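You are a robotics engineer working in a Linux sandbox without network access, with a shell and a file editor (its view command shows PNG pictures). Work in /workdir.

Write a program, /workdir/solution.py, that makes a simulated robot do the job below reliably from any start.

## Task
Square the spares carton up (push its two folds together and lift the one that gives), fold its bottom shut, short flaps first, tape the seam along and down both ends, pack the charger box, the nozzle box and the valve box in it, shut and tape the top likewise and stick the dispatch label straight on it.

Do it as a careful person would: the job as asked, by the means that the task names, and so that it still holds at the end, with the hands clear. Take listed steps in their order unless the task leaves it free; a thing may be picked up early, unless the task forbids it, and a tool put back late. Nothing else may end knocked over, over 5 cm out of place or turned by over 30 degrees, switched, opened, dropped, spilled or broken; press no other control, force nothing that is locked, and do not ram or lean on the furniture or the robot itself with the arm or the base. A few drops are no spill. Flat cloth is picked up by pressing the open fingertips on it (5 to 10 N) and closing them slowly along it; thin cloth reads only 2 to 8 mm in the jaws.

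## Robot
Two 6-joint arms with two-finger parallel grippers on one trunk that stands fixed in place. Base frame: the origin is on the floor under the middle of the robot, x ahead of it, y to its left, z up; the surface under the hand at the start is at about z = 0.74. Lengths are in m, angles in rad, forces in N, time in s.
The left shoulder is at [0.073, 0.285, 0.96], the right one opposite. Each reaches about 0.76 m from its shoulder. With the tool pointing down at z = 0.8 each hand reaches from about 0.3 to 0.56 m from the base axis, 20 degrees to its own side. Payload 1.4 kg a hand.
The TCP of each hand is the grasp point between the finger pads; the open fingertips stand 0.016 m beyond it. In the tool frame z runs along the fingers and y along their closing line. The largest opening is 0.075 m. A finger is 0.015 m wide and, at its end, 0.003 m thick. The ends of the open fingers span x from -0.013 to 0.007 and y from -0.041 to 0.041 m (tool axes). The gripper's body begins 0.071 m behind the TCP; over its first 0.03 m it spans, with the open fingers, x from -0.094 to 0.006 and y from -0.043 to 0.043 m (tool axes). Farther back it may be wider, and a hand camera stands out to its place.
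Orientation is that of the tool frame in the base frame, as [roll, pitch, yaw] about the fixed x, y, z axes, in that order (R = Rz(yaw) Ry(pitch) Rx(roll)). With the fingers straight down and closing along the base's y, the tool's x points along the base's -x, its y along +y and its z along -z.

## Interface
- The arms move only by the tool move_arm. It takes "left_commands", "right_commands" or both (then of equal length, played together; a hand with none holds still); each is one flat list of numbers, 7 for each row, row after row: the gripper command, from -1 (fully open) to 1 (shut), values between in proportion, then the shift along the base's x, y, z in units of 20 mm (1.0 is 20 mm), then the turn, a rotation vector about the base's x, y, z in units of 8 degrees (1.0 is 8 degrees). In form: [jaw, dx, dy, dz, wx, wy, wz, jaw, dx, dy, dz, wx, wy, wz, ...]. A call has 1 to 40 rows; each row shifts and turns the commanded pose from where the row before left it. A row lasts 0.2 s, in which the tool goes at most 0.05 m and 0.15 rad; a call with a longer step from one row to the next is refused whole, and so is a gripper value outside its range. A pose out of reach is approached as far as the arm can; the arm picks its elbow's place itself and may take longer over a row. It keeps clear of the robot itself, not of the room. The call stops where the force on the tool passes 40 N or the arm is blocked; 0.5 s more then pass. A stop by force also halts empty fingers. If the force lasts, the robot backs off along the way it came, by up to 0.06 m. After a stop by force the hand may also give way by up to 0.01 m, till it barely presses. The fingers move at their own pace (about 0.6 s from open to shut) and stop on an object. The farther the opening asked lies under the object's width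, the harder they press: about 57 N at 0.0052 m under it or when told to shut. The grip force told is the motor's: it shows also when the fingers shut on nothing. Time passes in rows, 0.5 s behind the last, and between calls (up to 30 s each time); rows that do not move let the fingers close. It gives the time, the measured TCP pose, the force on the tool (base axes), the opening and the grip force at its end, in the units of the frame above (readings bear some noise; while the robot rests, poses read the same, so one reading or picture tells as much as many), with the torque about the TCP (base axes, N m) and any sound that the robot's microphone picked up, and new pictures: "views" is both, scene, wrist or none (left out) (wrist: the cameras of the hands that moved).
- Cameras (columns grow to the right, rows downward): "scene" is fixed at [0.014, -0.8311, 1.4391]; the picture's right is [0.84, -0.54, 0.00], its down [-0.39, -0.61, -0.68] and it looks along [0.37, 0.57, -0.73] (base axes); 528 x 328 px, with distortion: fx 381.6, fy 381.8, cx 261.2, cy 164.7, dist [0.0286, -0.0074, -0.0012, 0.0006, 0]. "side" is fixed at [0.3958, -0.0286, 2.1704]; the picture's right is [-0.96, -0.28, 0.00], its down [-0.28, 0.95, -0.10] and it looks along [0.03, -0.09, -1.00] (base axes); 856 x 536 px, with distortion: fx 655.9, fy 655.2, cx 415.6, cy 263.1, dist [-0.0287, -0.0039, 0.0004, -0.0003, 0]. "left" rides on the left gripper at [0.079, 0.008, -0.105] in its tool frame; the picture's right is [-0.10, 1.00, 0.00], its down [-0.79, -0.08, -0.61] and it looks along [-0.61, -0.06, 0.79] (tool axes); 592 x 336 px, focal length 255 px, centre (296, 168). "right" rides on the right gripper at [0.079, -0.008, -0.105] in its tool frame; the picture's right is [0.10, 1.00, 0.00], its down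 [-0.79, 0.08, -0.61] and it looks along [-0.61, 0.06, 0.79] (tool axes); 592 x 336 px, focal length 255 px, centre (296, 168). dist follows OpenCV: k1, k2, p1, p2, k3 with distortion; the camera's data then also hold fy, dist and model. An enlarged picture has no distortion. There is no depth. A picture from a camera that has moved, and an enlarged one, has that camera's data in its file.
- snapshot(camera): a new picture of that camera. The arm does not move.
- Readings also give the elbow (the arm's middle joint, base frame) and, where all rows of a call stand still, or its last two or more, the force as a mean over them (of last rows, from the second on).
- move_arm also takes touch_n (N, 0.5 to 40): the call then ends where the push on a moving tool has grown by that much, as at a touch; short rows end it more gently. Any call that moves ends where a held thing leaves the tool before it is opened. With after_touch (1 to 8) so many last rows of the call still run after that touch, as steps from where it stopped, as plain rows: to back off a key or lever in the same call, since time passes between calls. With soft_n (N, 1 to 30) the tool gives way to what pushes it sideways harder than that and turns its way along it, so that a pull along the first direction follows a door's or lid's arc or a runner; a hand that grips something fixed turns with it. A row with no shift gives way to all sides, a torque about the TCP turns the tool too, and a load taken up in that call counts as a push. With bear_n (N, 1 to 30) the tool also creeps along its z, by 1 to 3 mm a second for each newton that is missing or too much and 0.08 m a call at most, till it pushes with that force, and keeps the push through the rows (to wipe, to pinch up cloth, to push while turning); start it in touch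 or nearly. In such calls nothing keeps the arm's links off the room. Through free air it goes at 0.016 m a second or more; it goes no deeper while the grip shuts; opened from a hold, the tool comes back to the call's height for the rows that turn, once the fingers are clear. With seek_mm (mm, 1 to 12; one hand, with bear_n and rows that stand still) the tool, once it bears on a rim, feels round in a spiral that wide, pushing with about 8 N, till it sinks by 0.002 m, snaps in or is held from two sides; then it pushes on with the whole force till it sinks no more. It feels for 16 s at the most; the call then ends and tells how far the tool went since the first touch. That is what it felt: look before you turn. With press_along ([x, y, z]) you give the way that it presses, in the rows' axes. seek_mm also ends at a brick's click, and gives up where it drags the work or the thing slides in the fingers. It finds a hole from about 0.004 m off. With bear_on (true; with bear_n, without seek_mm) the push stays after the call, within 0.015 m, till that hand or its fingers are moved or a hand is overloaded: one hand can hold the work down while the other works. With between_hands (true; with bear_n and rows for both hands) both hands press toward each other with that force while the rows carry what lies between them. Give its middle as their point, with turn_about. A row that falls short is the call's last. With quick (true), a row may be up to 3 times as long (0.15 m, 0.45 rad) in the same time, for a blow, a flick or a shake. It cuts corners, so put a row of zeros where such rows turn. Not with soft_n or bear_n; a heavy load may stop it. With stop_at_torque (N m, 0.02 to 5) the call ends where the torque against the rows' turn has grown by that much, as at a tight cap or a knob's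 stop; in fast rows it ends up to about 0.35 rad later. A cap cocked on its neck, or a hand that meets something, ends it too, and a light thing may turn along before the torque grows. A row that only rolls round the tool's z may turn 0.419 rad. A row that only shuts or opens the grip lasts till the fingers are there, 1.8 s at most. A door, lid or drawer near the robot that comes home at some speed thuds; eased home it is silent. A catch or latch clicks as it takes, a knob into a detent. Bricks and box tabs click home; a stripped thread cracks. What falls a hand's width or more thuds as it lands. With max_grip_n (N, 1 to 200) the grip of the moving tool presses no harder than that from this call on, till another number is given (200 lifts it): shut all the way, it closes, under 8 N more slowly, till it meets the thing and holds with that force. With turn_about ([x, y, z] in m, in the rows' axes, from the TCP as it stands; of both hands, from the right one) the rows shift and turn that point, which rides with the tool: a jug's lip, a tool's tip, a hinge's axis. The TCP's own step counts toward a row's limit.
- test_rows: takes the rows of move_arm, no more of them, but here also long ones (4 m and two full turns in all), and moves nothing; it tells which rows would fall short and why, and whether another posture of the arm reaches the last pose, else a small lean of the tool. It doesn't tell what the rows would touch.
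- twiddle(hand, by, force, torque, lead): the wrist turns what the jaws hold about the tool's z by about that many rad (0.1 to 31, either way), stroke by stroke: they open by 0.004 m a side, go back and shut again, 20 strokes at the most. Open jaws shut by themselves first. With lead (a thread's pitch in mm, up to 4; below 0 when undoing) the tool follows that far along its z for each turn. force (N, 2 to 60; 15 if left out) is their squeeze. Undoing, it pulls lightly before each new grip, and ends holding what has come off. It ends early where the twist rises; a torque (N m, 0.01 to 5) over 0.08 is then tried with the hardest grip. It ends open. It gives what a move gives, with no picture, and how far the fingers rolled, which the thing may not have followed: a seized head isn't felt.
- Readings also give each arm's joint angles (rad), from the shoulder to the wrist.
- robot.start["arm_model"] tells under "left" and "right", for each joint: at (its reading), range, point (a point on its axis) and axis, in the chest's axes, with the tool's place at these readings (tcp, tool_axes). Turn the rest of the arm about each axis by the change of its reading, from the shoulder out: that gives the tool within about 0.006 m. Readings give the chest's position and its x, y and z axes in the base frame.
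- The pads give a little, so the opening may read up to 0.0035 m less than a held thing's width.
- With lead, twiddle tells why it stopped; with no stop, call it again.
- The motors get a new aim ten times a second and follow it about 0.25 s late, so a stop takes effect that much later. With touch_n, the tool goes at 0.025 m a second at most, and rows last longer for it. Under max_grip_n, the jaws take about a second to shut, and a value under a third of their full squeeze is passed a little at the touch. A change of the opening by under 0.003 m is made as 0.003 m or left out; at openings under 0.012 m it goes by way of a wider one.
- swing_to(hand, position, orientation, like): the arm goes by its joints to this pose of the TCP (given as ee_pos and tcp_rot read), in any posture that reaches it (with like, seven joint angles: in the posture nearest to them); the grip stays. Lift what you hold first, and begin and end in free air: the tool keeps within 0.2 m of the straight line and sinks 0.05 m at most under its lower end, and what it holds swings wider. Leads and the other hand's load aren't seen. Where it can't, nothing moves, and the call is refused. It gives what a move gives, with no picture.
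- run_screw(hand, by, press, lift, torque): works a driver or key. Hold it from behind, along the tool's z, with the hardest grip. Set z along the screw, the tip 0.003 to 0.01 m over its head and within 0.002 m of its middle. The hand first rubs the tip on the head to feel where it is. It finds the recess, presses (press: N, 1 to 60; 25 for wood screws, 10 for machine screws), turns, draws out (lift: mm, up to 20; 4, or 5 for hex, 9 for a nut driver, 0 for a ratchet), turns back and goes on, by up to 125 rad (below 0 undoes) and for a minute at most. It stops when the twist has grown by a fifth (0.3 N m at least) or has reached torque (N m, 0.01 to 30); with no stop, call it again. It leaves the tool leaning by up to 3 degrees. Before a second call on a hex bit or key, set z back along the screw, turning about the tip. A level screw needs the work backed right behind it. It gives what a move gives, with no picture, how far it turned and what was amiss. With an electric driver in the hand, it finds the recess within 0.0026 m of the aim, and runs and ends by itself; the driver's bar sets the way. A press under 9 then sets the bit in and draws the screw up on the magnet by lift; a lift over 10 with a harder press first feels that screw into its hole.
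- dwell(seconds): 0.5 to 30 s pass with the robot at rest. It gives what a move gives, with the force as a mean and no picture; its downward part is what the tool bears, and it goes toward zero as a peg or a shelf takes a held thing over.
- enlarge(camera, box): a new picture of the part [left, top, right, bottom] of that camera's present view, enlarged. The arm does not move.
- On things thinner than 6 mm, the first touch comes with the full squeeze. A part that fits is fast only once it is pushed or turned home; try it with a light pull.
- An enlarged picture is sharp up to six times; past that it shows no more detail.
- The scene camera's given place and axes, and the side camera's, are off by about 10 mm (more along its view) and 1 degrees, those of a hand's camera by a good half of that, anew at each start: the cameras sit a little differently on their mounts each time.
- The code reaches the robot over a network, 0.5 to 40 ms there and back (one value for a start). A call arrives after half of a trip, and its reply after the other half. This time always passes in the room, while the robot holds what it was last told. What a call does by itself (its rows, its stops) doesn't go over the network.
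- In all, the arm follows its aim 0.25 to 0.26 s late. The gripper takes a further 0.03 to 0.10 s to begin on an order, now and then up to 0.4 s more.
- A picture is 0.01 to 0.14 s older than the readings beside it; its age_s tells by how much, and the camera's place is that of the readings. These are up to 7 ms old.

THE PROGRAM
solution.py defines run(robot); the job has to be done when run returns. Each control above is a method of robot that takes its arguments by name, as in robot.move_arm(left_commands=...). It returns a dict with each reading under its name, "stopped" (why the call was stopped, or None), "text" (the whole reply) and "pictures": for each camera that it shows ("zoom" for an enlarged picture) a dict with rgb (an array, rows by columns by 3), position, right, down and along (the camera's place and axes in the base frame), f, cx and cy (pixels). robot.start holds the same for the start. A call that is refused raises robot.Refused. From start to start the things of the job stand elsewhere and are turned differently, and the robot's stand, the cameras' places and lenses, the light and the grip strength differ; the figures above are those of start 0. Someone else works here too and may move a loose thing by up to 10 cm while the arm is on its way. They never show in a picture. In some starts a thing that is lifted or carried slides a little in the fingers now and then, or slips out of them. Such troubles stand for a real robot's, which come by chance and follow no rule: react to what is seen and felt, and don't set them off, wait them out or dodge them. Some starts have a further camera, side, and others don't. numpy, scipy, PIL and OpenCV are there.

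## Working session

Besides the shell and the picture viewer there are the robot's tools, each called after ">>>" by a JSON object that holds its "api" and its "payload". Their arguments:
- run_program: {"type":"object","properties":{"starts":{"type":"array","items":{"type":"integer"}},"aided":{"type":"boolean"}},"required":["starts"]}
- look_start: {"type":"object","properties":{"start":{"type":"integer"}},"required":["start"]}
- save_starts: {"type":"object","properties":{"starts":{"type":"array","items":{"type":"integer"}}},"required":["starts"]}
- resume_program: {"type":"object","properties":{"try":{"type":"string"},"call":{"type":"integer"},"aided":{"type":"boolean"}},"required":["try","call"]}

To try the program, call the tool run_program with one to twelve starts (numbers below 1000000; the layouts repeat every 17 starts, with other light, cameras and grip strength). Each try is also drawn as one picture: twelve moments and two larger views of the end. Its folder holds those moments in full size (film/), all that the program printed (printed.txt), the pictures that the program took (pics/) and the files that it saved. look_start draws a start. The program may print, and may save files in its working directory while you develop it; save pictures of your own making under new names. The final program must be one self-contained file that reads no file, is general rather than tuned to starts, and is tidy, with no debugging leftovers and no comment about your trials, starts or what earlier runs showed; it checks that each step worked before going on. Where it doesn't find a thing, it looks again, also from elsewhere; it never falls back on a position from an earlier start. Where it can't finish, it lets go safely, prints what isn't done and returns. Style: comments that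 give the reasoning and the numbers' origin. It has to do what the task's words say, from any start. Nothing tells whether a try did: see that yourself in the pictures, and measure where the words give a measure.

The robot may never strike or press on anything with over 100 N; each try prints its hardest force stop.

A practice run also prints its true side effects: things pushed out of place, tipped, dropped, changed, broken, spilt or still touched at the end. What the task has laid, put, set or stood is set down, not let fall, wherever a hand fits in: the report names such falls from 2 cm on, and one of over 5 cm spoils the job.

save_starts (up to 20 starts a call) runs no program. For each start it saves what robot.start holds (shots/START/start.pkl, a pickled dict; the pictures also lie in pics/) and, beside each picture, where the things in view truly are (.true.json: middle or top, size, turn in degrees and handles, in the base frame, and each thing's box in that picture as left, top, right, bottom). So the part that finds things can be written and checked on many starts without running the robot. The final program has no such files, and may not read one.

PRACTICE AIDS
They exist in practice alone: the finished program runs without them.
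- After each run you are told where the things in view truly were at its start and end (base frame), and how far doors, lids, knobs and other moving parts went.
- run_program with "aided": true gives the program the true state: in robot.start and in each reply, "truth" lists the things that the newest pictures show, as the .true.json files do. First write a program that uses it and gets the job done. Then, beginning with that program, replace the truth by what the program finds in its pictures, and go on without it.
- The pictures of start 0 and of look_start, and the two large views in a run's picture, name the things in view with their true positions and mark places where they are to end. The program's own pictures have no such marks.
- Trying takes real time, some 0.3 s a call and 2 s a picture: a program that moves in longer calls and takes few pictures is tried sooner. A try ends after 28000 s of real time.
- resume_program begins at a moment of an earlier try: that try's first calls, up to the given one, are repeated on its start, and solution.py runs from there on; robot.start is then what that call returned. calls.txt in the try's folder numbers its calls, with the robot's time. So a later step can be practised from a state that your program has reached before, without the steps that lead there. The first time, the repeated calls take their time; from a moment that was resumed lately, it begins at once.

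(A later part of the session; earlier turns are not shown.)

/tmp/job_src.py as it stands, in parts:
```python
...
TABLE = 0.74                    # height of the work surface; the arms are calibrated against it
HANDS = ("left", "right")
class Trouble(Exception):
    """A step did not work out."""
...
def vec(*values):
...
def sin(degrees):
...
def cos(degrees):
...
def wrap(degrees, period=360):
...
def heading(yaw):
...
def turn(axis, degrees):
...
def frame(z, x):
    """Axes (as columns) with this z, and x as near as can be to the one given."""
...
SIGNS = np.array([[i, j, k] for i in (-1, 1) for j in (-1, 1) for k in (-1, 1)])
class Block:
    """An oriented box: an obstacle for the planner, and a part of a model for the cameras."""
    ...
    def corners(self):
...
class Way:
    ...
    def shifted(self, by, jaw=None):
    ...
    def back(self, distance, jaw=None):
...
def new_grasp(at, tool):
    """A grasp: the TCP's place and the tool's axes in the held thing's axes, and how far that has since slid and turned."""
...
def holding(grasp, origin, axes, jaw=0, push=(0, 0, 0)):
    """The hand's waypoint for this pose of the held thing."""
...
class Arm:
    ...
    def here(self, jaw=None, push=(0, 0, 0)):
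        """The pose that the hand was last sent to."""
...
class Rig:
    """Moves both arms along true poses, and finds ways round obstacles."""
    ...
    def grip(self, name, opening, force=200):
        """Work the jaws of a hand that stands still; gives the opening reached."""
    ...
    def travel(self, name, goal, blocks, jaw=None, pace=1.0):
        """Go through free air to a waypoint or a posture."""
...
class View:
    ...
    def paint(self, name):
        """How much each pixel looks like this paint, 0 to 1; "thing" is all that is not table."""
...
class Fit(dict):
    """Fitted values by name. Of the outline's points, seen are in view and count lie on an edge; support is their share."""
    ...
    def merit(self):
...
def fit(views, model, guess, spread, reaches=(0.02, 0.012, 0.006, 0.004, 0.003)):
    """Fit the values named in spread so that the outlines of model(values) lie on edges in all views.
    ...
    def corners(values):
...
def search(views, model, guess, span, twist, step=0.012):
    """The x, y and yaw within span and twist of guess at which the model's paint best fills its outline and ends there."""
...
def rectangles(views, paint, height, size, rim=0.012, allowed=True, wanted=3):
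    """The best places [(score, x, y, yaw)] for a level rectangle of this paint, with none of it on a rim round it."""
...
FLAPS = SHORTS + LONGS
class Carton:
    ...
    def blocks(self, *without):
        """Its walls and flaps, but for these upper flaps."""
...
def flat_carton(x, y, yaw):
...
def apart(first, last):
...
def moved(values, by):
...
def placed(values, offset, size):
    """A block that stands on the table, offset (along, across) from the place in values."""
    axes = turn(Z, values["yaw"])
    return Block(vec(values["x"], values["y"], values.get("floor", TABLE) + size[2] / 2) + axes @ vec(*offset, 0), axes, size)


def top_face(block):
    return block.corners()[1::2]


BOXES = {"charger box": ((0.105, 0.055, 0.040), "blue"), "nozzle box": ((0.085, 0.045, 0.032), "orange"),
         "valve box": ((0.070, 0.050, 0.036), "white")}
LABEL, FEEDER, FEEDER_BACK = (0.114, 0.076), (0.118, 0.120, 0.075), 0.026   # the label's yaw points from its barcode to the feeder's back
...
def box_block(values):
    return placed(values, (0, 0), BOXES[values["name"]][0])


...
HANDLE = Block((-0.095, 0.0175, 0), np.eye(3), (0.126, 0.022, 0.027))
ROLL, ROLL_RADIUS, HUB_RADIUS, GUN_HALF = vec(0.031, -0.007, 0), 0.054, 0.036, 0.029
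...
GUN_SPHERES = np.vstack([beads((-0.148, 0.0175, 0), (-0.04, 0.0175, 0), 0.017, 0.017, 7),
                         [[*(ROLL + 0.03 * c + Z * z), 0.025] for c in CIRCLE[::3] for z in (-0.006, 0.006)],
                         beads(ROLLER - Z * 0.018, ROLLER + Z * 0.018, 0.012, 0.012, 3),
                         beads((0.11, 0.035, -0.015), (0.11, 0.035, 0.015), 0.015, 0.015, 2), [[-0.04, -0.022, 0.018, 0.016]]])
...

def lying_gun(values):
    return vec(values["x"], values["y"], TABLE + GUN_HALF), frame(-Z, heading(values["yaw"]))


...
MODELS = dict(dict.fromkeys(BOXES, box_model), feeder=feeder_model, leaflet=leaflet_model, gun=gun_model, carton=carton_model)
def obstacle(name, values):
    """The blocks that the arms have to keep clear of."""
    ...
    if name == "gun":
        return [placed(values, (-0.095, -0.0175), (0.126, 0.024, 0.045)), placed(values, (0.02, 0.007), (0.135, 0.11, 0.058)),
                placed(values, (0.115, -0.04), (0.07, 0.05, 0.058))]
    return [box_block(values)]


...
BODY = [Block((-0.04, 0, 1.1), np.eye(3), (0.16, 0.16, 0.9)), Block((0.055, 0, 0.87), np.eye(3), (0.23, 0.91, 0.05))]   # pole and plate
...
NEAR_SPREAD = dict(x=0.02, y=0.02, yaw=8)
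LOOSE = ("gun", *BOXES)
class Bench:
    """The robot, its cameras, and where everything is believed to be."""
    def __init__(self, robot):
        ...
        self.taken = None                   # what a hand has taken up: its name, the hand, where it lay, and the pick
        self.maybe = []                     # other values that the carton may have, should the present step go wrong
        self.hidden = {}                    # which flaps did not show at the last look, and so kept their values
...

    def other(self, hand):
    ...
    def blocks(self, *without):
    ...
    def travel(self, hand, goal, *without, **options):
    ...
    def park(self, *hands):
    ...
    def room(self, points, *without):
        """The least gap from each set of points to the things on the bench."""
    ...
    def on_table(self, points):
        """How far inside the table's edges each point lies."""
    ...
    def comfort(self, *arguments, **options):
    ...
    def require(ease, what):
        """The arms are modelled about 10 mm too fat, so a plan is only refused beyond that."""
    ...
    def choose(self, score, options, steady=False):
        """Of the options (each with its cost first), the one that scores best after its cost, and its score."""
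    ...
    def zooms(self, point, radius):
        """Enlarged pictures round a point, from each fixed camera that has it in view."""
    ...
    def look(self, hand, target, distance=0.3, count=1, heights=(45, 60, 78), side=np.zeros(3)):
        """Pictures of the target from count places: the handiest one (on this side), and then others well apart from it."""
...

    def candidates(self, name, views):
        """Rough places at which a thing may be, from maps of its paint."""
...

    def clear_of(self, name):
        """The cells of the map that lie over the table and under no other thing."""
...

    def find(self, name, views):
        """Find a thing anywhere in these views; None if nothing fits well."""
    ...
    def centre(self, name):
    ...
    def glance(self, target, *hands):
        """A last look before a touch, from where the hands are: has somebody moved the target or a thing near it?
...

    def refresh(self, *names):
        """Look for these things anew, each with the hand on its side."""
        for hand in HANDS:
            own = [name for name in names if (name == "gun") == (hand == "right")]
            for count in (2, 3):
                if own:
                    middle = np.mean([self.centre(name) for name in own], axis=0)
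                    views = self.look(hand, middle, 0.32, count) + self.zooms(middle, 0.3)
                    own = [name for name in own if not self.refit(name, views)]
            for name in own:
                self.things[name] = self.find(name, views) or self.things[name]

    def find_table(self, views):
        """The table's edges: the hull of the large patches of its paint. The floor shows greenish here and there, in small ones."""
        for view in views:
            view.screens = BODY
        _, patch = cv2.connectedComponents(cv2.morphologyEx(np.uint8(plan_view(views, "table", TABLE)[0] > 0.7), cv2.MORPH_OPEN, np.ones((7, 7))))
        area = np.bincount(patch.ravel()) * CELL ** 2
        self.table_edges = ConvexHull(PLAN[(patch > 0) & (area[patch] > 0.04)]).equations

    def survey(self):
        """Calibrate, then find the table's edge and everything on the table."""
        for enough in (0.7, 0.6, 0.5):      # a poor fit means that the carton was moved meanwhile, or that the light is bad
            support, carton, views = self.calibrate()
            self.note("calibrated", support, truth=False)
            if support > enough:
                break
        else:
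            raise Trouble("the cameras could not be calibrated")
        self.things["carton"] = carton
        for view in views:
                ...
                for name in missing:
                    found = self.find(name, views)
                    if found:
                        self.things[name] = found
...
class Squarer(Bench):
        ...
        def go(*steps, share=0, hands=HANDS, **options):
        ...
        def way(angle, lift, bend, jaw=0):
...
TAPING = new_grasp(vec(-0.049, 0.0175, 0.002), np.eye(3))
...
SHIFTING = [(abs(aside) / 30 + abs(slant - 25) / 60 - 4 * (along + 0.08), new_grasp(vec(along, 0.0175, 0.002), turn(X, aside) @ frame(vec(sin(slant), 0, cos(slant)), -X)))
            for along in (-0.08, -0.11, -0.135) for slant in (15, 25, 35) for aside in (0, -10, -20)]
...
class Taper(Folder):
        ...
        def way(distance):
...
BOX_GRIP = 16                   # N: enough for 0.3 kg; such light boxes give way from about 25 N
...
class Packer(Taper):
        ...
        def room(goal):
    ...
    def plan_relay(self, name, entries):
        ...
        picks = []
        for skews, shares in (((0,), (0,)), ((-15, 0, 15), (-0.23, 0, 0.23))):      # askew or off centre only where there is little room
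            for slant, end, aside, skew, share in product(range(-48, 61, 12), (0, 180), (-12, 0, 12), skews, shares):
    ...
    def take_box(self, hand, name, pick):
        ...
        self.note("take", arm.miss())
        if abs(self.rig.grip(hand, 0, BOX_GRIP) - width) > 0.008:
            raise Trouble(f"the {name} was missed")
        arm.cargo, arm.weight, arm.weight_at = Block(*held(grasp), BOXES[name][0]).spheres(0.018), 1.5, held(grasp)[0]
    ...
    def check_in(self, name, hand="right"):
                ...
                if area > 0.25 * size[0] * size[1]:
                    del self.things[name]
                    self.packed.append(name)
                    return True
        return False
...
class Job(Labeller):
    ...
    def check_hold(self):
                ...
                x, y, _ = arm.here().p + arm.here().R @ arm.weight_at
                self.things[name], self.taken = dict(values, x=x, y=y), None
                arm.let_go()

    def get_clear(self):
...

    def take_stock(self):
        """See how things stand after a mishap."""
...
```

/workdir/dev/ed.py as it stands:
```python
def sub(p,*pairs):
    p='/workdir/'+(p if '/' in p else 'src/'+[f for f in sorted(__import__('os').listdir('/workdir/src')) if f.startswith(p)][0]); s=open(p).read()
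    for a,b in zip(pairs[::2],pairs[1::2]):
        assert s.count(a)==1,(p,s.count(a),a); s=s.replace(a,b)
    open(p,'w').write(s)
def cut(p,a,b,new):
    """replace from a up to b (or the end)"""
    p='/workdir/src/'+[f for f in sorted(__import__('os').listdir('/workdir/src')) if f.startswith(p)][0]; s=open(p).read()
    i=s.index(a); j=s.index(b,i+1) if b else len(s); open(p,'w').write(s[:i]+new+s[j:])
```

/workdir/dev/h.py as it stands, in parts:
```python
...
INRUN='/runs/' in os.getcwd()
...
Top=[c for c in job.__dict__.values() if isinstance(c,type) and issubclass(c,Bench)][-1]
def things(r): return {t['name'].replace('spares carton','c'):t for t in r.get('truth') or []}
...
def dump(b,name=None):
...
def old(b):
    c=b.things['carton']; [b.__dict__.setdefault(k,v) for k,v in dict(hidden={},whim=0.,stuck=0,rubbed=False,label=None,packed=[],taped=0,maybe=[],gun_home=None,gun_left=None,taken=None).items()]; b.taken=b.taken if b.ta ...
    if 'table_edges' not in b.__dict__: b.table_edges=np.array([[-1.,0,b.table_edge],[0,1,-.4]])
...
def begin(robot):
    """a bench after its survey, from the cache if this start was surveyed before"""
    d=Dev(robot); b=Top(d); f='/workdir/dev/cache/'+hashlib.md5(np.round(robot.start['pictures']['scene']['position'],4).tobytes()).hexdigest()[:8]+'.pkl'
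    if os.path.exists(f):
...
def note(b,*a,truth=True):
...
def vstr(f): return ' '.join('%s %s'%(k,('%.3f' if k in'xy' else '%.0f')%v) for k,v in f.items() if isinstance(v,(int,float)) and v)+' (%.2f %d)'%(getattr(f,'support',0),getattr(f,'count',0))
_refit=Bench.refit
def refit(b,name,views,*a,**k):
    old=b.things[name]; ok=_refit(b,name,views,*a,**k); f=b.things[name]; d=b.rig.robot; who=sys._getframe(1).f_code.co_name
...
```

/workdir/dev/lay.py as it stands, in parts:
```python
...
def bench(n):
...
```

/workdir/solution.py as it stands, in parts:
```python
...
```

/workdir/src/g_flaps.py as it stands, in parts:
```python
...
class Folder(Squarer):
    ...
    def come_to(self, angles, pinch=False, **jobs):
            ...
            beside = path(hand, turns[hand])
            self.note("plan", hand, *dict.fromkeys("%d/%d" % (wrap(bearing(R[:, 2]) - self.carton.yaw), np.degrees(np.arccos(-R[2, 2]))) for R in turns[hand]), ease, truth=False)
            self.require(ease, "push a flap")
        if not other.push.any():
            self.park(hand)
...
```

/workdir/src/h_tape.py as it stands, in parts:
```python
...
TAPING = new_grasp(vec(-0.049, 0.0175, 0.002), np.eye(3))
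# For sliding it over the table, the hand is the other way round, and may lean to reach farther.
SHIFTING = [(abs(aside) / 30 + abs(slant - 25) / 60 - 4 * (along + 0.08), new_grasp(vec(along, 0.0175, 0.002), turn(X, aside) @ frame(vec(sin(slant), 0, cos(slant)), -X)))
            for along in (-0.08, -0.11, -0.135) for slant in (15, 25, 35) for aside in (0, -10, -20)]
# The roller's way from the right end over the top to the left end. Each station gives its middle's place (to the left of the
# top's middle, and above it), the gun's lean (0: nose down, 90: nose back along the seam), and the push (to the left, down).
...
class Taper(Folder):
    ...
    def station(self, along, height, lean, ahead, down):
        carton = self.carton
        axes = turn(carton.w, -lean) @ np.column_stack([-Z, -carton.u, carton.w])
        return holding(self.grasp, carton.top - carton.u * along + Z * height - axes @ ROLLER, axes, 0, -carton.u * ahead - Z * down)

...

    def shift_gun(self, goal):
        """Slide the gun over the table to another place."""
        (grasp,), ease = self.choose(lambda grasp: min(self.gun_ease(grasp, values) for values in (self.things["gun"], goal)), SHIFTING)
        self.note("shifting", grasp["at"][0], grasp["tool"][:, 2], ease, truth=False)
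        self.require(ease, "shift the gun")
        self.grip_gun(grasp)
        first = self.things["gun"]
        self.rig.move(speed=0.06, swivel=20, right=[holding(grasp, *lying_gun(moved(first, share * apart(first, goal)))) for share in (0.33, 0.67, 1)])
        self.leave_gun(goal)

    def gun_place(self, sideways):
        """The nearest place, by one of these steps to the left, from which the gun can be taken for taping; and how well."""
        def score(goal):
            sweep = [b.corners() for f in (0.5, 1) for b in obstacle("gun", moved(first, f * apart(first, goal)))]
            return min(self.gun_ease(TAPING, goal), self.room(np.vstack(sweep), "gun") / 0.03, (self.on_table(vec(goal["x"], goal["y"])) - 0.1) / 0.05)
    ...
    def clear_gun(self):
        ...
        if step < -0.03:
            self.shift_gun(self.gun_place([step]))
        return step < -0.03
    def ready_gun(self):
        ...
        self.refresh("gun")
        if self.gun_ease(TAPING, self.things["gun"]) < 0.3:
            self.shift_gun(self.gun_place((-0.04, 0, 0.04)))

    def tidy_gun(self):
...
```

```bash
cd /workdir && grep -n "straighten" src/*.py | cut -c1-140 && cat src/c_vision.py
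```

```text
src/g_flaps.py:142:    def straighten(self, twist=11):
src/g_flaps.py:245:        self.straighten()
src/g_flaps.py:255:            self.straighten(4.5)        # over the tall tube, the arms will pass each other closely in taping
src/h_tape.py:186:        self.straighten(11 if self.carton.sealed else 7)
src/i_pack.py:197:        self.straighten()

# ---------------------------------------------------------------------------------------------
# Seeing: models made of convex parts are laid over the pictures, and fitted by their outlines
# ---------------------------------------------------------------------------------------------

FIXED_SPREAD = np.repeat([0.012, 0.018], 3)     # a fixed camera is off by about 10 mm and 1 degree
# Hue (degrees), saturation and brightness of each paint. Glare pales a colour but keeps its hue.
PAINTS = {"card": ((23, 52), (0.17, 2), 0.10), "table": ((95, 182), (0.10, 2), 0.05),
          "blue": ((209, 245), (0.24, 2), 0.20), "orange": ((6, 27), (0.30, 2), 0.20),
          "red": ((-25, 12), (0.28, 2), 0.15), "roll": ((22, 46), (0.36, 2), 0.12),
          "white": ((-999, 999), (-1, 0.19), 0.50), "bright white": ((-999, 999), (-1, 0.19), 0.70),
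          "card in any light": ((15, 75), (0.10, 2), 0.10)}
CARD = vec(1.21, 1, 0.71)                       # red, green and blue of the carton in a neutral light


def ramp(value, at, width):
    return np.clip((value - at) / width + 0.5, 0, 1)


def sample(image, uv, outside=0.0):
    return map_coordinates(image, [uv[..., 1], uv[..., 0]], order=1, cval=outside)


class View:
    """One picture (without distortion), and the posture that the robot had in it."""

    def __init__(self, camera, picture, bench):
        self.camera, self.arms, self.errors, self.gains = camera, bench.arms, bench.errors, bench.gains
        self.rgb = np.asarray(picture["rgb"], np.uint8)
        self.size = np.array(self.rgb.shape[1::-1])
        self.f, self.middle = picture["f"], vec(picture["cx"], picture["cy"])
        self.postures = {name: (arm.q, arm.width) for name, arm in self.arms.items()}
        self.place = np.array(picture["position"], float)
        self.axes = Rotation.from_matrix(np.column_stack([picture[k] for k in ("right", "down", "along")])).as_matrix()
        if camera in HANDS:     # a hand's camera is kept in tool axes
            p, R = self.arms[camera].chain(self.arms[camera].q)[:2]
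            self.place, self.axes = (self.place - p) @ R, R.T @ self.axes
        self.maps, self.screens = {}, []        # screens: the other things, which may hide what is sought

    def pose(self, error=None):
        e = self.errors[self.camera] if error is None else error
        place, axes = self.place + e[-6:-3], matrix(e[-3:]) @ self.axes
        if self.camera in self.arms:
            p, R, _ = self.arms[self.camera].true(self.postures[self.camera][0], e)
            return p + R @ place, R @ axes
        return place, axes

    def project(self, points, pose=None):
        place, axes = pose or self.pose()
        local = (points - place) @ axes
        return self.middle + self.f * local[..., :2] / np.maximum(local[..., 2:], 1e-3)

    def paint(self, name):
        """How much each pixel looks like this paint, 0 to 1; "thing" is all that is not table."""
        if name == "thing":
            return 1 - self.paint("table")
        if name not in self.maps:
            # Where a colour has burnt out, its cast is lost too.
            rgb = np.float32(np.where(self.rgb < 250, np.minimum(self.rgb * self.gains[self.camera], 255), 255) / 255)
            hue, saturation, value = cv2.split(cv2.cvtColor(cv2.GaussianBlur(rgb, (0, 0), 0.7), cv2.COLOR_RGB2HSV))
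            hue = (hue + 60) % 360 - 60
            (h0, h1), (s0, s1), v0 = PAINTS[name]
            self.maps[name] = (ramp(hue, h0, 6) * ramp(hue, h1, -6) * ramp(saturation, s0, 0.08)
                               * ramp(saturation, s1, -0.08) * ramp(value, v0, 0.08))
        return self.maps[name]

    def sees(self, points, border=4):
        """Which points lie in the picture with nothing in front of them."""
        place, axes = pose = self.pose()
        if "robot" not in self.maps:
            u, v = np.meshgrid(*[np.arange(2, n + 4, 4) for n in self.size])
            rays = unit(np.dstack([(np.dstack([u, v]) - self.middle) / self.f, np.ones(u.shape)]) @ axes.T)
            spheres = np.vstack([self.arms[name].spheres(q, width, False) for name, (q, width) in self.postures.items()]
                                + [beads((-0.04, 0, 0.75), (-0.04, 0, 1.5), 0.05, 0.05, 14)])
            depth = np.full(u.shape, 9.0)
            for centre, radius in zip(spheres[:, :3] - place, spheres[:, 3] + 0.002):
                if norm(centre) > radius + 0.03:    # nearer than that is the camera's own stalk
                    depth[rays @ centre > np.sqrt(centre @ centre - radius ** 2)] = norm(centre) - radius
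            if self.camera in self.arms:            # the rail of the fingers crosses the bottom of a hand's picture
                depth[(v > 252) & (np.abs(u - self.middle[0]) < 200)] = 0
            self.maps["robot"] = depth
        uv = self.project(points, pose)
        cell = (np.clip(uv, 0, self.size - 1) // 4).astype(int)
        seen = ((uv > border) & (uv < self.size - 1 - border)).all(-1) & (self.maps["robot"][cell[..., 1], cell[..., 0]] > norm(points - place))
        return seen & ~np.any([block.hides(place, points) for block in self.screens], axis=0)

    def contrast(self, a, b):
        """How clearly an edge shows along the lines from a to b (rows of points), summed over those that are in view.
        Each counts from -0.4 (no edge) to 0.6."""
        if "slope" not in self.maps:
            shade = np.log(cv2.GaussianBlur(np.float32(self.rgb[..., 0]), (0, 0), 1.0) + 15)
            self.maps["slope"] = [cv2.Sobel(shade, -1, *order) / 8 for order in ((1, 0), (0, 1))]
        points = a[..., None, :] + np.linspace(0.06, 0.94, 16)[:, None] * (b - a)[..., None, :]
        uv = self.project(points)
        across = unit(uv[..., -1:, :] - uv[..., :1, :] + 1e-9)[..., ::-1] * vec(1, -1)
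        slope = np.abs(sum(sample(m, uv) * across[..., k] for k, m in enumerate(self.maps["slope"])))
        return ((slope / (slope + 0.03) - 0.4) * self.sees(points)).sum(-1)

    def outline(self, parts):
        """Points along the visible outlines of parts [(corners, paint)], about 7 pixels apart.
        Each is a mix of two corners (a row of weights), with its outward direction and its paint."""
        place, _ = pose = self.pose()
        corners = np.vstack([c for c, _ in parts])
        cones, weights, normals, paints, first = [], [], [], [], 0
        for points, paint in parts:
            # The faces of the hull of a part and the camera that meet at the camera graze the part's outline.
            hull = ConvexHull(np.vstack([points, place]), qhull_options="QJ")
            grazing = (hull.simplices == len(points)).any(1)
            cones.append((hull.equations[grazing, :3], paint))
            for (i, j, _), normal in zip(np.sort(hull.simplices[grazing]), cones[-1][0]):
                count = min(int(self.f * norm(unit(points[i] - place) - unit(points[j] - place)) / 7 + 0.5), 30)
                mix = np.zeros((count, len(corners)))
                mix[:, first + i] = (np.arange(count) + 0.5) / max(count, 1)
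                mix[:, first + j] = 1 - mix[:, first + i]
                weights += [mix]
                normals += [normal] * count
                paints += [paint] * count
            first += len(points)
        weights, normals, paints = np.vstack(weights), np.reshape(normals, (-1, 3)), np.array(paints, str)
        points = weights @ corners
        keep = self.sees(points)
        for pixels in (1.5, 4):     # no other part of the same paint may lie just outside
            rays = unit(points - place) + normals * pixels / self.f
            for planes, paint in cones:
                keep &= ~((rays @ planes.T < 0).all(1) & (paints == paint))
        return weights[keep], normals[keep], paints[keep]

    def edges(self, uv, outward, paints, reach):
        """Seek the end of the paint within reach pixels of each point; gives how far out it lies, and whether it was found."""
        span = int(reach.max(initial=0)) + 4
        steps = np.arange(-span, span + 1)
        line = uv[:, None] + steps[:, None] * outward[:, None]
        amount = np.zeros(line.shape[:2])
        for paint in set(paints):
            amount[paints == paint] = sample(self.paint(paint), line[paints == paint], np.nan)
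        inside = (amount[:, :-6] + amount[:, 1:-5] + amount[:, 2:-4]) / 3
        outside = (amount[:, 4:-2] + amount[:, 5:-1] + amount[:, 6:]) / 3
        drop, far = np.nan_to_num(inside - outside), np.abs(steps[3:-3]) / reach[:, None]
        best = np.argmax(np.where(far <= 1, drop - 0.3 * far, -9), 1)
        found, offset = drop[np.arange(len(uv)), best] > 0.5, steps[3:-3][best].astype(float)
        # Finer than a pixel: the colour's share of the inside colour, summed across the edge.
        for _ in range(2):
            line = uv[:, None] + (offset[:, None] + np.arange(-2.5, 2.6, 0.5))[..., None] * outward[:, None]
            colour = np.stack([sample(self.rgb[..., k].astype(np.float32), line) for k in range(3)], -1)
            colour = colour - 0.8 * colour.mean(-1, keepdims=True)      # shadows hug edges, so brightness counts little
            colour = colour - colour[:, -2:].mean(1, keepdims=True)
            step = colour[:, :2].mean(1, keepdims=True)
            share = np.clip((colour * step).sum(-1) / ((step ** 2).sum(-1) + 1), 0, 1)
            offset += np.clip(share[:, 2:-2].sum(1) * 0.5 - 1.75, -1, 1)
        return offset, found


class Fit(dict):
    """Fitted values by name. Of the outline's points, seen are in view and count lie on an edge; support is their share."""
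    support, count, seen = 0.0, 0, 0

    def merit(self):
        return self.support * min(self.count, 150)


def fit(views, model, guess, spread, reaches=(0.02, 0.012, 0.006, 0.004, 0.003)):
    """Fit the values named in spread so that the outlines of model(values) lie on edges in all views.
    A camera's name among them stands for that camera's errors. Each round seeks edges within its reach (m)."""
    sizes = [np.size(s) for s in spread.values()]
    names, scale = np.repeat(list(spread), sizes), np.hstack(list(spread.values()))

    def unpack(x):
        changes = np.split(x * scale, np.cumsum(sizes)[:-1])
        return Fit(guess, **{k: guess[k] + d.reshape(np.shape(guess[k])) for k, d in zip(spread, changes)})

    def corners(values):
        return np.vstack([c for c, _ in model(values)])

    cameras = {view.camera for view in views}
    x = np.zeros(len(scale))
    for reach in reaches:
        values = unpack(x)
        parts, now = model(values), corners(values)
        nudged = [unpack(x + 0.01 * e) for e in np.eye(len(x))]
        moved = [None if name in cameras else corners(v) for name, v in zip(names, nudged)]
        rows, misses, ranges, seen = [np.zeros((0, len(x)))], [[]], [[]], 0
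        for view in views:
            if view.camera in spread:
                view.errors[view.camera][:] = values[view.camera]
            pose = view.pose()
            weights, normals, paints = view.outline(parts)
            uv, outward = view.project(weights @ now, pose), unit((normals @ pose[1])[:, :2])
            pixels = np.clip(reach * view.f / norm(weights @ now - pose[0]), 2.5, 50)
            offset, found = view.edges(uv, outward, paints, pixels)
            weights, outward, uv, seen = weights[found], outward[found], uv[found], seen + len(found)
            row = np.zeros((len(uv), len(x)))
            for i, name in enumerate(names):
                if name == view.camera:
                    row[:, i] = ((view.project(weights @ now, view.pose(nudged[i][name])) - uv) * outward).sum(1) / 0.01
                elif name not in cameras:
                    row[:, i] = ((view.project(weights @ moved[i], pose) - uv) * outward).sum(1) / 0.01
            rows.append(row), misses.append(offset[found]), ranges.append(pixels[found])
        J, miss, slack = np.vstack(rows), np.hstack(misses), np.hstack(ranges) / 4
        step = np.zeros(len(x))
        for widen in (4, 2, 1, 1):
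            # Points far off count less. Neighbours share their errors, so one counts as 3 pixels unsure.
            weight = 1 / (9 + slack ** 2) / (1 + ((miss - J @ step) / (slack * widen)) ** 2)
            step = np.linalg.solve(J.T @ (J * weight[:, None]) + np.eye(len(x)), J.T @ (miss * weight) - x)
        x = x + step
    result = unpack(x)
    result.count = int((np.abs(miss - J @ step) < np.maximum(3.5 * slack - 0.7, 1.5)).sum())
    result.support, result.seen = result.count / max(seen, 1), seen
    for camera in cameras & set(spread):
        views[0].errors[camera][:] = result[camera]
    return result


def search(views, model, guess, span, twist, step=0.012):
    """The x, y and yaw within span and twist of guess at which the model's paint best fills its outline and ends there."""
    parts, middle = model(guess), vec(guess["x"], guess["y"], 0)
    shifts = np.stack(np.meshgrid(*[np.arange(-span, span + 1e-6, step)] * 2, [0]), -1).reshape(-1, 1, 3)
    turns = np.arange(-twist, twist + 1, 5)
    scores = np.zeros((len(turns), len(shifts)))
    for view in views:
        weights, normals, paints = (a[::2] for a in view.outline(parts))
        points, pose = weights @ np.vstack([c for c, _ in parts]) - middle, view.pose()
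        for i, angle in enumerate(turns):
            for out in vec(-2, -0.8, 0.8, 2) * step:
                uv = view.project(middle + shifts + (points + out * normals) @ turn(Z, angle).T, pose)
                for paint in set(paints):
                    scores[i] -= np.sign(out) * sample(view.paint(paint), uv[:, paints == paint], 0.3).sum(1) / max(len(points), 20)
    i, j = np.unravel_index(scores.argmax(), scores.shape)
    return dict(guess, x=guess["x"] + shifts[j, 0, 0], y=guess["y"] + shifts[j, 0, 1], yaw=guess["yaw"] + turns[i])


CELL = 0.004
PLAN = np.stack(np.meshgrid(np.arange(0.05, 0.95, CELL), np.arange(-0.95, 0.6, CELL), indexing="ij"), -1)


def plan_view(views, paint, height):
    """A map of the table from above: how much of the paint the views show on a level plane, and how many see each cell."""
    points = np.dstack([PLAN, np.full(PLAN.shape[:2], height)])
    total, count = np.zeros((2,) + PLAN.shape[:2])
    for view in views:
        # Grazing views smear tall things far across the plane.
        seen = view.sees(points) & (unit(points - view.pose()[0])[..., 2] < -0.4)
        total[seen] += sample(view.paint(paint), view.project(points[seen]))
        count += seen
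    return total / np.maximum(count, 1), count


def rectangles(views, paint, height, size, rim=0.012, allowed=True, wanted=3):
    """The best places [(score, x, y, yaw)] for a level rectangle of this paint, with none of it on a rim round it."""
    amount, count = plan_view(views, paint, height)
    evidence = np.float32((2 * amount - 1) * (count > 0))
    reach = int((norm(size) / 2 + 1.5 * rim) / CELL)
    offsets = np.stack(np.meshgrid(*[np.arange(-reach, reach + 1) * CELL] * 2, indexing="ij"), -1)
    yaws, scores = np.arange(-180, 0, 6), []
    for yaw in yaws:
        beyond = (np.abs(offsets @ turn(Z, yaw)[:2, :2]) - np.divide(size, 2)).max(-1)
        inner, outer = beyond < 0, (beyond >= 0) & (beyond < rim)
        scores.append(cv2.filter2D(evidence, -1, np.float32(0.6 * inner / inner.sum() - 0.4 * outer / outer.sum()), borderType=cv2.BORDER_CONSTANT))
    best, which = np.where(allowed, np.max(scores, 0), -1), np.argmax(scores, 0)
    found = []
    for _ in range(wanted):
        cell = np.unravel_index(best.argmax(), best.shape)
        found.append((best[cell], *PLAN[cell], yaws[which[cell]]))
        best[norm(PLAN - PLAN[cell]) < min(size)] = -1
    return found
```

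```bash
cd /workdir && cat > /tmp/e.py <<'E'
import sys; sys.path.insert(0,'dev')
from ed import *
sub('d','''values.get("floor", TABLE) + size[2] / 2''','TABLE + size[2] / 2',
'''    return block.corners()[1::2]
''','''    return block.corners()[np.argsort(block.corners()[:, 2])[4:]]
''',
'''    return placed(values, (0, 0), BOXES[values["name"]][0])
''','''    return Block(*resting(values["name"], values), BOXES[values["name"]][0])
''',
'''def lying_gun(values):
    return vec(values["x"], values["y"], TABLE + GUN_HALF), frame(-Z, heading(values["yaw"]))
''','''# The ways in which a loose thing can rest: which of its own directions points down, and how high its origin then lies.
# The first is the proper one. After a fall, the gun may stand on its roll, on its roller, or lie on its other side.
RESTS = {"gun": [(Z, GUN_HALF), (-heading(69.3), 0.05), (heading(97.1), 0.048), (-Z, GUN_HALF)],
         **{name: [(-axis, size @ axis / 2) for axis in (Z, Y, X)] for name, (size, _) in BOXES.items()}}


def resting(name, values):
    """A loose thing's origin and axes."""
    down, height = RESTS[name][values.get("rest", 0)]
    return vec(values["x"], values["y"], TABLE + height), frame(-Z, heading(values["yaw"])) @ frame(down, Z if down[0] == -1 else X).T


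def lying_gun(values):
    return resting("gun", values)
''',
'''        return [placed(values, (-0.095, -0.0175), (0.126, 0.024, 0.045)), placed(values, (0.02, 0.007), (0.135, 0.11, 0.058)),
                placed(values, (0.115, -0.04), (0.07, 0.05, 0.058))]
''','''        origin, axes = lying_gun(values)
        return [Block(origin + axes @ centre, axes, size) for centre, size in
                ((HANDLE.centre, (0.126, 0.024, 0.032)), ((0.02, -0.007, 0), (0.135, 0.11, 0.058)), ((0.115, 0.04, 0), (0.07, 0.05, 0.058)))]
''')
cut('e','    def candidates(self, name, views):','    def clear_of(self, name):','''    def candidates(self, name, views, rest):
        """Rough places at which a thing may be, from maps of its paint."""
        if name == "leaflet":
            return [search(views[::4], leaflet_model, dict(x=0.8, y=-0.2, yaw=0), 0.22, 35, 0.02)]
        if name == "feeder":
            found = rectangles(views, "white", TABLE + FEEDER[2], LABEL, wanted=4)
            return [dict(x=x, y=y, yaw=a) for _, x, y, yaw in found for a in (yaw, yaw + 180)]
        _, axes = resting(name, dict(x=0, y=0, yaw=0, rest=rest))
        if name == "gun":
            found = rectangles(views, "red", TABLE + 0.038, (0.126, 0.028), wanted=2)
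            return [dict(zip("xy", vec(x, y, 0) - turn(Z, a) @ axes @ HANDLE.centre), yaw=a, rest=rest)
                    for _, x, y, yaw in found for a in (yaw, yaw + 180)]
        size = np.abs(axes) @ BOXES[name][0]
        found = rectangles(views, BOXES[name][1], TABLE + size[2], size[:2], allowed=self.clear_of(name), wanted=4)
        return [dict(name=name, x=x, y=y, yaw=a, rest=rest) for _, x, y, yaw in found for a in (yaw, yaw + 90)]

''')
cut('e','    def find(self, name, views):','    def refit(','''    def find(self, name, views, screens, rests=(0,)):
        """Find a thing anywhere in these views; None if nothing fits well. In doubt, it rests in the proper way."""
        for view in views:
            view.screens = screens
        fits = [fit(views, MODELS[name], guess, NEAR_SPREAD) for rest in rests for guess in self.candidates(name, views, rest)]
        best = max(fits, key=lambda found: found.merit() * (0.9 if found.get("rest") else 1))
        self.note_find(name, views, fits)
        return best if best.support > 0.35 and best.count > 25 else None

''')
cut('e','    def refresh(self, *names):','    def find_table(','''    def refresh(self, *names):
        """Look for these things anew, each with the hand on its side."""
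        for hand in HANDS:
            own = [name for name in names if (name == "gun") == (hand == "right") and name not in self.fallen]
            for count in (2, 3):
                if own:
                    middle = np.mean([self.centre(name) for name in own], axis=0)
                    views = self.look(hand, middle, 0.32, count) + self.zooms(middle, 0.3)
                    own = [name for name in own if not self.refit(name, views)]
            self.fallen.update(own)
        for name in self.fallen.intersection(names):
            self.seek(name)

    def seek(self, name):
        """Look for a thing that may lie any way up: first near where it is believed to be, then all over the table."""
        views = []
        for spots in ([self.centre(name)[:2]], [(0.3, -0.5), (0.55, -0.5), (0.6, -0.2), (0.3, 0.1), (0.55, 0.1)]):
            for x, y in spots:
                hand = "left" if y > -0.15 else "right"
                with suppress(Trouble):
                    self.park(self.other(hand).name)
                    views += self.look(hand, vec(x, y, TABLE), 0.34, 4 if len(spots) == 1 else 2) + self.zooms(vec(x, y, TABLE), 0.35)
            found = views and self.find(name, views, self.blocks(name), range(len(RESTS[name])))
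            if found:
                self.things[name] = found
                self.fallen.remove(name)
                return
        raise Trouble(f"the {name} was not found")

''')
sub('e','found = self.find(name, views)\n','found = self.find(name, views, BODY)\n',
'''        self.maybe = []                     # other''','''        self.fallen = set()                 # things whose place is only a guess
        self.maybe = []                     # other''')
sub('z','''                self.things[name], self.taken = dict(values, x=x, y=y), None
''','''                self.things[name], self.taken = dict(values, x=x, y=y), None
                self.fallen.add(name)
''','''        carton = self.carton
        if carton.lying:
''','''        for name in LOOSE:
            if self.things.get(name, {}).get("rest"):
                return self.tip_over, name
        carton = self.carton
        if carton.lying:
''','''    def take_stock(self):''','''    def tip_over(self, name):
        """A thing that has fallen onto a wrong face is gripped from above, slid to where there is room, rolled over
        its lower edge to 18 degrees beyond its balance, and let go. From its other side, the gun needs two such turns."""
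        def poses(first, shift, way_round):
            """Where it is, where it is slid to, on the way over, and where it comes to lie."""
            origin, axes = resting(name, dict(first, **moved(first, shift)))
            toward = axes @ next_down * way_round
            edge = origin - Z * height + toward * next_height
            rolls = [turn(np.cross(Z, toward), angle) for angle in (*np.linspace(0, np.degrees(np.arctan2(next_height, height)) + 18, 4), 90)]
            return [resting(name, first)] + [(edge + R @ (origin - edge), R @ axes) for R in rolls]

        def score(hand, grasp, *course):
            path = poses(self.things[name], *course)
            ways = [holding(grasp, *pose, jaw) for pose in path[:-1]]
            ease = self.comfort(hand, [ways[0].back(0.06)] + ways + [ways[-1].back(0.05)], name)
            if ease < -1:
                return ease
            start, *later = (origin + outline @ axes.T for origin, axes in path)
            return min(ease, (self.room(np.vstack(later), name) - min(self.room(start, name), 0.015)) / 0.015 + 0.7, self.on_table(later[-1]).min() / 0.03)

        self.refresh(name)
        rest = self.things[name].get("rest")
        if not rest:
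            return
        (down, height), (next_down, next_height) = RESTS[name][rest], RESTS[name][rest // 3]
        own_down, across = np.round(down), np.round(next_down)
        if name == "gun":
            outline, ways_round, width = GUN_SPHERES[:, :3], (1,), 2 * HANDLE.half @ np.abs(across)
            grips = [(vec(along, 0.0175, 0), frame(own_down * cos(slant) + X * sin(slant), X * facing))
                     for along, facing, slants in ((-0.065, 1, (0, 15, 30)), (-0.11, -1, (15, 30, 45))) for slant in slants]
        else:
            outline, ways_round, width = SIGNS * BOXES[name][0] / 2, (1, -1), 2 * next_height
            ahead = np.cross(down, across)
            grips = [(-down * (height - 0.01), frame(down * cos(slant) + ahead * sin(slant), ahead * facing)) for facing in (1, -1) for slant in range(-40, 41, 20)]
        jaw = width + 0.03
        options = [(3 * np.hypot(*shift[:2]) + abs(shift[2]) / 300, hand, new_grasp(*grip), shift, way_round) for hand in HANDS for grip in grips
                   for shift in product((-0.06, 0, 0.06), (-0.08, 0, 0.08), range(-120, 121, 30)) for way_round in ways_round]
        (hand, grasp, *course), ease = self.choose(score, options)
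        self.note("tip", name, rest, hand, course, ease, truth=False)
        self.require(ease, "turn the " + name + " over")
        self.park(self.other(hand).name)
        self.travel(hand, holding(grasp, *resting(name, self.things[name]), jaw).back(0.06))
        self.glance(name, hand)
        *path, (origin, _) = poses(self.things[name], *course)
        self.rig.move(speed=0.05, **{hand: holding(grasp, *path[0], jaw)})
        self.fallen.add(name)
        if abs(self.rig.grip(hand, 0, 200 if name == "gun" else BOX_GRIP) - width) > 0.01:
            raise Trouble(f"the {name} was missed")
        self.things[name] = dict(self.things[name], x=origin[0], y=origin[1])
        self.rig.move(speed=0.05, swivel=20, wait=0.4, **{hand: [holding(grasp, *pose) for pose in path[1:]]})
        self.rig.grip(hand, jaw)
        self.rig.move(speed=0.04, **{hand: [self.arms[hand].here().back(0.05), self.arms[hand].here().back(0.05).shifted(Z * 0.07)]})
        self.refresh(name)

    def take_stock(self):''')
sub('i','''                    del self.things[name]
''','''                    del self.things[name]
                    self.fallen.discard(name)
''','((-15, 0, 15), (-0.23, 0, 0.23))','((-10, 0, 10), (-0.23, 0, 0.23))',
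'''        if abs(self.rig.grip(hand, 0, BOX_GRIP) - width) > 0.008:
''','''        if all(abs(self.rig.grip(hand, 0, BOX_GRIP) - width) > 0.008 for _ in range(2)):      # a box that lies askew needs time to turn
''')
# the gun may lie any way round after a fall
sub('h','''# For sliding it over the table, the hand is the other way round, and may lean to reach farther.
''','''# For sliding it over the table, the hand is rather the other way round, and may lean to reach farther.
''','''for slant in (15, 25, 35) for aside in (0, -10, -20)]
''','''for slant in (15, 25, 35) for aside in (0, -10, -20)] \\
    + [(0.6, new_grasp(vec(-0.06, 0.0175, 0.002), turn(Y, slant))) for slant in (0, 15, 30)]
''')
cut('h','    def shift_gun(self, goal):','    def gun_place(','''    def shift_gun(self, goal):
        """Slide the gun over the table to another place, or as far toward it as one grasp allows."""
        def toward(share):
            return moved(self.things["gun"], share * apart(self.things["gun"], goal))

        (grasp, share), ease = self.choose(lambda grasp, share: min(self.gun_ease(grasp, toward(part)) for part in (0, share / 2, share)),
                                           [(cost + 2.5 * (1 - share), grasp, share) for cost, grasp in SHIFTING for share in (1, 0.6, 0.35)])
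        self.note("shifting", grasp["at"][0], grasp["tool"][:, 2], share, ease, truth=False)
        self.require(ease, "shift the gun")
        self.grip_gun(grasp)
        self.rig.move(speed=0.06, swivel=20, right=[holding(grasp, *lying_gun(toward(part * share))) for part in (0.33, 0.67, 1)])
        self.leave_gun(toward(share))

''')
sub('h','''ease, truth=False)
        return goal
''','''ease, truth=False)
        return goal, ease
''','self.shift_gun(self.gun_place([step]))','self.shift_gun(self.gun_place([step])[0])',
'''        if self.gun_ease(TAPING, self.things["gun"]) < 0.3:
            self.shift_gun(self.gun_place((-0.04, 0, 0.04)))
''','''        for enough in (0.3, 0, -0.2, -0.4):
            if self.things["gun"].get("rest"):
                raise Trouble("the gun has fallen over")
            if self.gun_ease(TAPING, self.things["gun"]) < enough:
                goal, ease = self.gun_place((-0.04, 0, 0.04))
                self.shift_gun(goal if ease > 0 or not self.gun_home else self.gun_home)
''')
E
python /tmp/e.py && cat >> dev/h.py <<'E'
def note_find(b,name,views,fits):
    if len({f.get('rest') for f in fits})<2: return
    d=b.rig.robot; best={}
    for f in sorted(fits,key=Fit.merit): best[f['rest']]=f
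    t=d.T.get('red tape gun' if name=='gun' else name) or {}
    d.log('find',name,*['r%d %.3f,%.3f,%.0f (%.2f %d);'%(r,f['x'],f['y'],wrap(f['yaw']),f.support,f.count) for r,f in sorted(best.items())],'| truth',t.get('centre'),t.get('yaw'),t.get('tilt'))
    if INRUN:
        for v in views: v.maps={}
        pickle.dump((name,fits,views,d.T),open(f'find_{d.n}{name[0]}.pkl','wb'))
Bench.note_find=note_find
E
sed -i 's/dict(hidden={},whim=0./dict(fallen=set(),hidden={},whim=0./' dev/h.py
cat > /tmp/t.py <<'E'
import sys; sys.path.insert(0,'/workdir/dev')
from fake import *
name,oldv,f,views,T=pickle.load(open('/workdir/runs/091_start14/fit_498g.pkl','rb'))
D,n,T0=pickle.load(open('/workdir/runs/091_start14/state_498.pkl','rb')); b=Top.__new__(Top); b.__dict__.update(D); old(b)
class R: 
    log=staticmethod(print)
R.T=T; b.rig.robot=R
t=time.time(); print(b.find('gun',views,b.blocks('gun'),range(4)),time.time()-t)
E
python /tmp/t.py; cat dev/M; cat dev/R; cat dev/dry.py | head -30
```

```text
find gun r0 0.553,-0.526,117 (0.12 49); r1 0.541,-0.527,131 (0.43 155); r2 0.539,-0.523,130 (0.25 97); r3 0.549,-0.488,126 (0.07 30); | truth [0.546, -0.526, 0.789] 131.0 90
{'x': 0.5405140347496226, 'y': -0.5265656458842914, 'yaw': 130.96140916567177, 'rest': 1} 7.763653993606567
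#!/usr/bin/env python
"""M state 'body' [state 'body' ...]: dev solution that picks its test by the start number in the cwd"""
import sys,re
a=sys.argv[1:]; o="import sys,os; sys.path.insert(0,'/workdir/dev')\nfrom h import *\ndef run(robot):\n    here=os.getcwd()\n"
for st,body in zip(a[::2],a[1::2]):
    n=re.search(r'_start\d+',st)[0]
    o+=f"    if here.endswith('{n}'):\n        b,d=restore(robot,'{st}.pkl')\n        for a in b.arms.values(): a.unsure=True\n        def body():\n"+''.join('            '+l+'\n' for l in body.strip().split('\n'))
o+="    try: body()\n    except Trouble: d.log('FAILED'); dump(b)\n    except Exception: d.log(traceback.format_exc()[-900:])\n    pickle.dump(JLOG,open('joints.pkl','wb'))\n"
open('/workdir/solution.py','w').write(o)
#!/bin/bash
# R STATE 'python body' : writes a dev solution.py that restores STATE (or begins, with -)
if [ "$1" = - ]; then init='b,d=begin(robot)'; else init="b,d=restore(robot,'$1.pkl')"; fi
cat > /workdir/solution.py <<F
import sys; sys.path.insert(0,'/workdir/dev')
from h import *
def run(robot):
    try: $init
    except Trouble: return
    def body():
$(echo "$2" | sed 's/^/        /')
    try: body()
    except Trouble: d.log('FAILED'); dump(b)
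    except Exception: d.log(traceback.format_exc()[-900:])
F
"""dry run of solution.py: the arms follow their aims, the cameras confirm what is believed"""
import sys; sys.path.insert(0,'/workdir/dev')
from fake import *
import h,re
src=open('/workdir/solution.py').read(); n=int(re.search(r'start(\d+)',src).group(1)) if 'restore' in src else int(sys.argv[1])
def read(r,reply):
    for a in r.arms.values():
        if a.aim is not None: a.q=a.aim; a.width=max(a.jaw,0.003)
if 'restore' in src: Rig.read=read
Bench.refit=lambda *a,**k:True; Bench.snap=lambda *a:None; Bench.zooms=lambda *a:[]; h.dump=lambda *a,**k:None
Fake.dwell=lambda s,**k:dict(s.r,text='',stopped=None)
exec(open('/workdir/dev/stubs.py').read())
g={}; exec(src,g); g['dump']=h.dump; f=Fake(n); g['run'](f); print('sim',round(f.t))
```

```bash
cd /workdir && cat dev/stubs.py; cat dev/full.py | head -30; cat > dev/tipdry.py <<'E'
from lay import *
import h
def read(r,reply):
    for a in r.arms.values():
        if a.aim is not None: a.q=a.aim; a.width=max(a.jaw,0.003)
Bench.refit=lambda *a,**k:True; Bench.snap=lambda *a:None; Bench.zooms=lambda *a:[]; Bench.seek=lambda b,n:b.fallen.discard(n)
rng=np.random.default_rng(int(sys.argv[1]))
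for i in range(10):
    b,d=bench(14); Rig.read=read
    b.things['carton']=dict(flat_carton(.39,-.2,-63),lying=False,shear=89,**dict.fromkeys(FLAPS,60.))
    name=['gun','gun','charger box','valve box'][i%4]; rest=int(rng.integers(1,4 if name=='gun' else 3))
    while 1:
        v=dict(name=name,x=rng.uniform(.3,.6),y=rng.uniform(-.7,-.4) if name=='gun' else rng.uniform(-.5,.25),yaw=rng.uniform(-180,180),rest=rest)
        if b.room(np.vstack([k.corners() for k in obstacle(name,v)]),name)>.01: break
    b.things[name]=v; W={'gun':[0,.027,.027,.022]}.get(name,[0]+[BOXES.get(name,[[0]*3])[0][2]]*2)[rest]
    g=Rig.grip; Rig.grip=lambda r,*a:(g(r,*a),W)[1]
    t=time.time(); print(vstr(v),end=' ')
    try: b.tip_over(name)
    except Trouble: pass
    Rig.grip=g; Rig.read=h.Rig.__dict__['read'] if 0 else Rig.read; print('   %.0fs'%(time.time()-t))
    Rig.read=READ
E
sed -i 's/^rng=/READ=Rig.read; rng=/' dev/tipdry.py; cd dev; python tipdry.py 1 2>&1 | cut -c1-200
```

```text
Bench.see_held=lambda s,h,g,p:g
_g=Rig.grip
def _grip(r,n,o,force=200):
    w=_g(r,n,o,force); f=sys._getframe(1).f_code.co_name
    return 0.021 if f=='grip_gun' else sys._getframe(1).f_locals['width'] if f=='take_box' else w
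Rig.grip=_grip
Taper.is_taped=lambda s:True
Labeller.see_label=lambda s,v,values,sup:values
def _shl(s): s.look("right",s.carton.top+Z*.07,0.24,2,(45,60,78),s.carton.u); return s.label
Labeller.see_held_label=_shl
"""dry run of the whole job on layouts: the arms follow their aims, the cameras confirm what is believed"""
import sys; sys.path.insert(0,'/workdir/dev')
from lay import *
import h,io
def read(r,reply):
    for a in r.arms.values():
        if a.aim is None: continue
        a.q=a.aim; hw=getattr(a,'hw',0)
        if a.jaw>hw: a.hw=hw=0
        a.width=max(a.jaw,hw)
_read=Rig.read
Bench.refit=lambda *a,**k:True; Bench.snap=lambda *a:None; Bench.zooms=lambda *a:[]; h.dump=lambda *a,**k:None
Fake.dwell=lambda s,**k:dict(s.r,text='',stopped=None)
Bench.see_held=lambda s,h,g,p:g
_g=Rig.grip
def _grip(r,n,o,force=200):
    f=sys._getframe(1); c=f.f_code.co_name
    if o==0: r.arms[n].hw={'grip_gun':.021,'take_box':f.f_locals.get('width'),'take_label':0}.get(c,.003)
    return _g(r,n,o,force)
Rig.grip=_grip
def _it(s):
    for hand,arm in s.arms.items(): o=s.carton.u*arm.side; s.look(hand,s.carton.centre+o*.1,.3,1,(25,40,55),o)
    return True
Taper.is_taped=_it
Labeller.see_label=lambda s,v,values,sup:values
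def _shl(s): s.look("right",s.carton.top+Z*.07,0.24,2,(45,60,78),s.carton.u); return s.label
Labeller.see_held_label=_shl
def _la(s): s.park('left'); s.look('right',s.carton.top,.25,2,(60,78)); return 0
Labeller.label_angle=_la
def _ci(s,name,hand='right'): s.look(hand,s.carton.centre+.03*s.carton.u,.32,1,(70,85)); del s.things[name]; s.packed.append(name); return True
x 0.585 y -0.657 yaw 162 rest 2 (0.00 0) [2 0s] tip gun 2 right [(0, 0, -30), 1] -11.112 |  |
[2 0s] trouble: there is no room to turn the gun over ['tip_over:2791', 'require:1103']
   2s
x 0.394 y -0.573 yaw 118 rest 2 (0.00 0) [2 0s] tip gun 2 right [(0, 0, 0), 1] -4.258 |  |
[2 0s] trouble: there is no room to turn the gun over ['tip_over:2791', 'require:1103']
   3s
x 0.465 y -0.479 yaw 91 rest 1 (0.00 0) [0 0s] trouble: the left hand finds no place to look from ['tip_over:2772', 'refresh:1355', 'look:1178', 'vantages:1172']
   0s
x 0.391 y -0.160 yaw -132 rest 1 (0.00 0) [2 0s] tip valve box 1 right [(0.06, 0, 0), -1] -2.042 |  |
[2 0s] trouble: there is no room to turn the valve box over ['tip_over:2791', 'require:1103']
   12s
x 0.361 y -0.621 yaw 90 rest 2 (0.00 0) [2 0s] tip gun 2 right [(0, 0, 0), 1] -3.861 |  |
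[2 0s] trouble: there is no room to turn the gun over ['tip_over:2791', 'require:1103']
   2s
x 0.384 y -0.554 yaw 173 rest 2 (0.00 0) [2 0s] tip gun 2 right [(0, 0, -60), 1] -3.401 |  |
[2 0s] trouble: there is no room to turn the gun over ['tip_over:2791', 'require:1103']
   3s
x 0.517 y -0.094 yaw -80 rest 2 (0.00 0) [2 0s] tip charger box 2 left [(0, 0, 0), 1] -1.485 |  |
[2 0s] trouble: there is no room to turn the charger box over ['tip_over:2791', 'require:1103']
   12s
x 0.335 y -0.032 yaw 100 rest 2 (0.00 0) [2 0s] tip valve box 2 left [(0, 0, -120), 1] -1.037 |  |
[2 0s] trouble: there is no room to turn the valve box over ['tip_over:2791', 'require:1103']
   15s
x 0.575 y -0.688 yaw 10 rest 2 (0.00 0) [2 0s] tip gun 2 right [(0, 0, 0), 1] 0.603 |  |
   2s
x 0.438 y -0.681 yaw 51 rest 2 (0.00 0) [2 0s] tip gun 2 right [(0, 0, 0), 1] -4.403 |  |
[2 0s] trouble: there is no room to turn the gun over ['tip_over:2791', 'require:1103']
   2s
```

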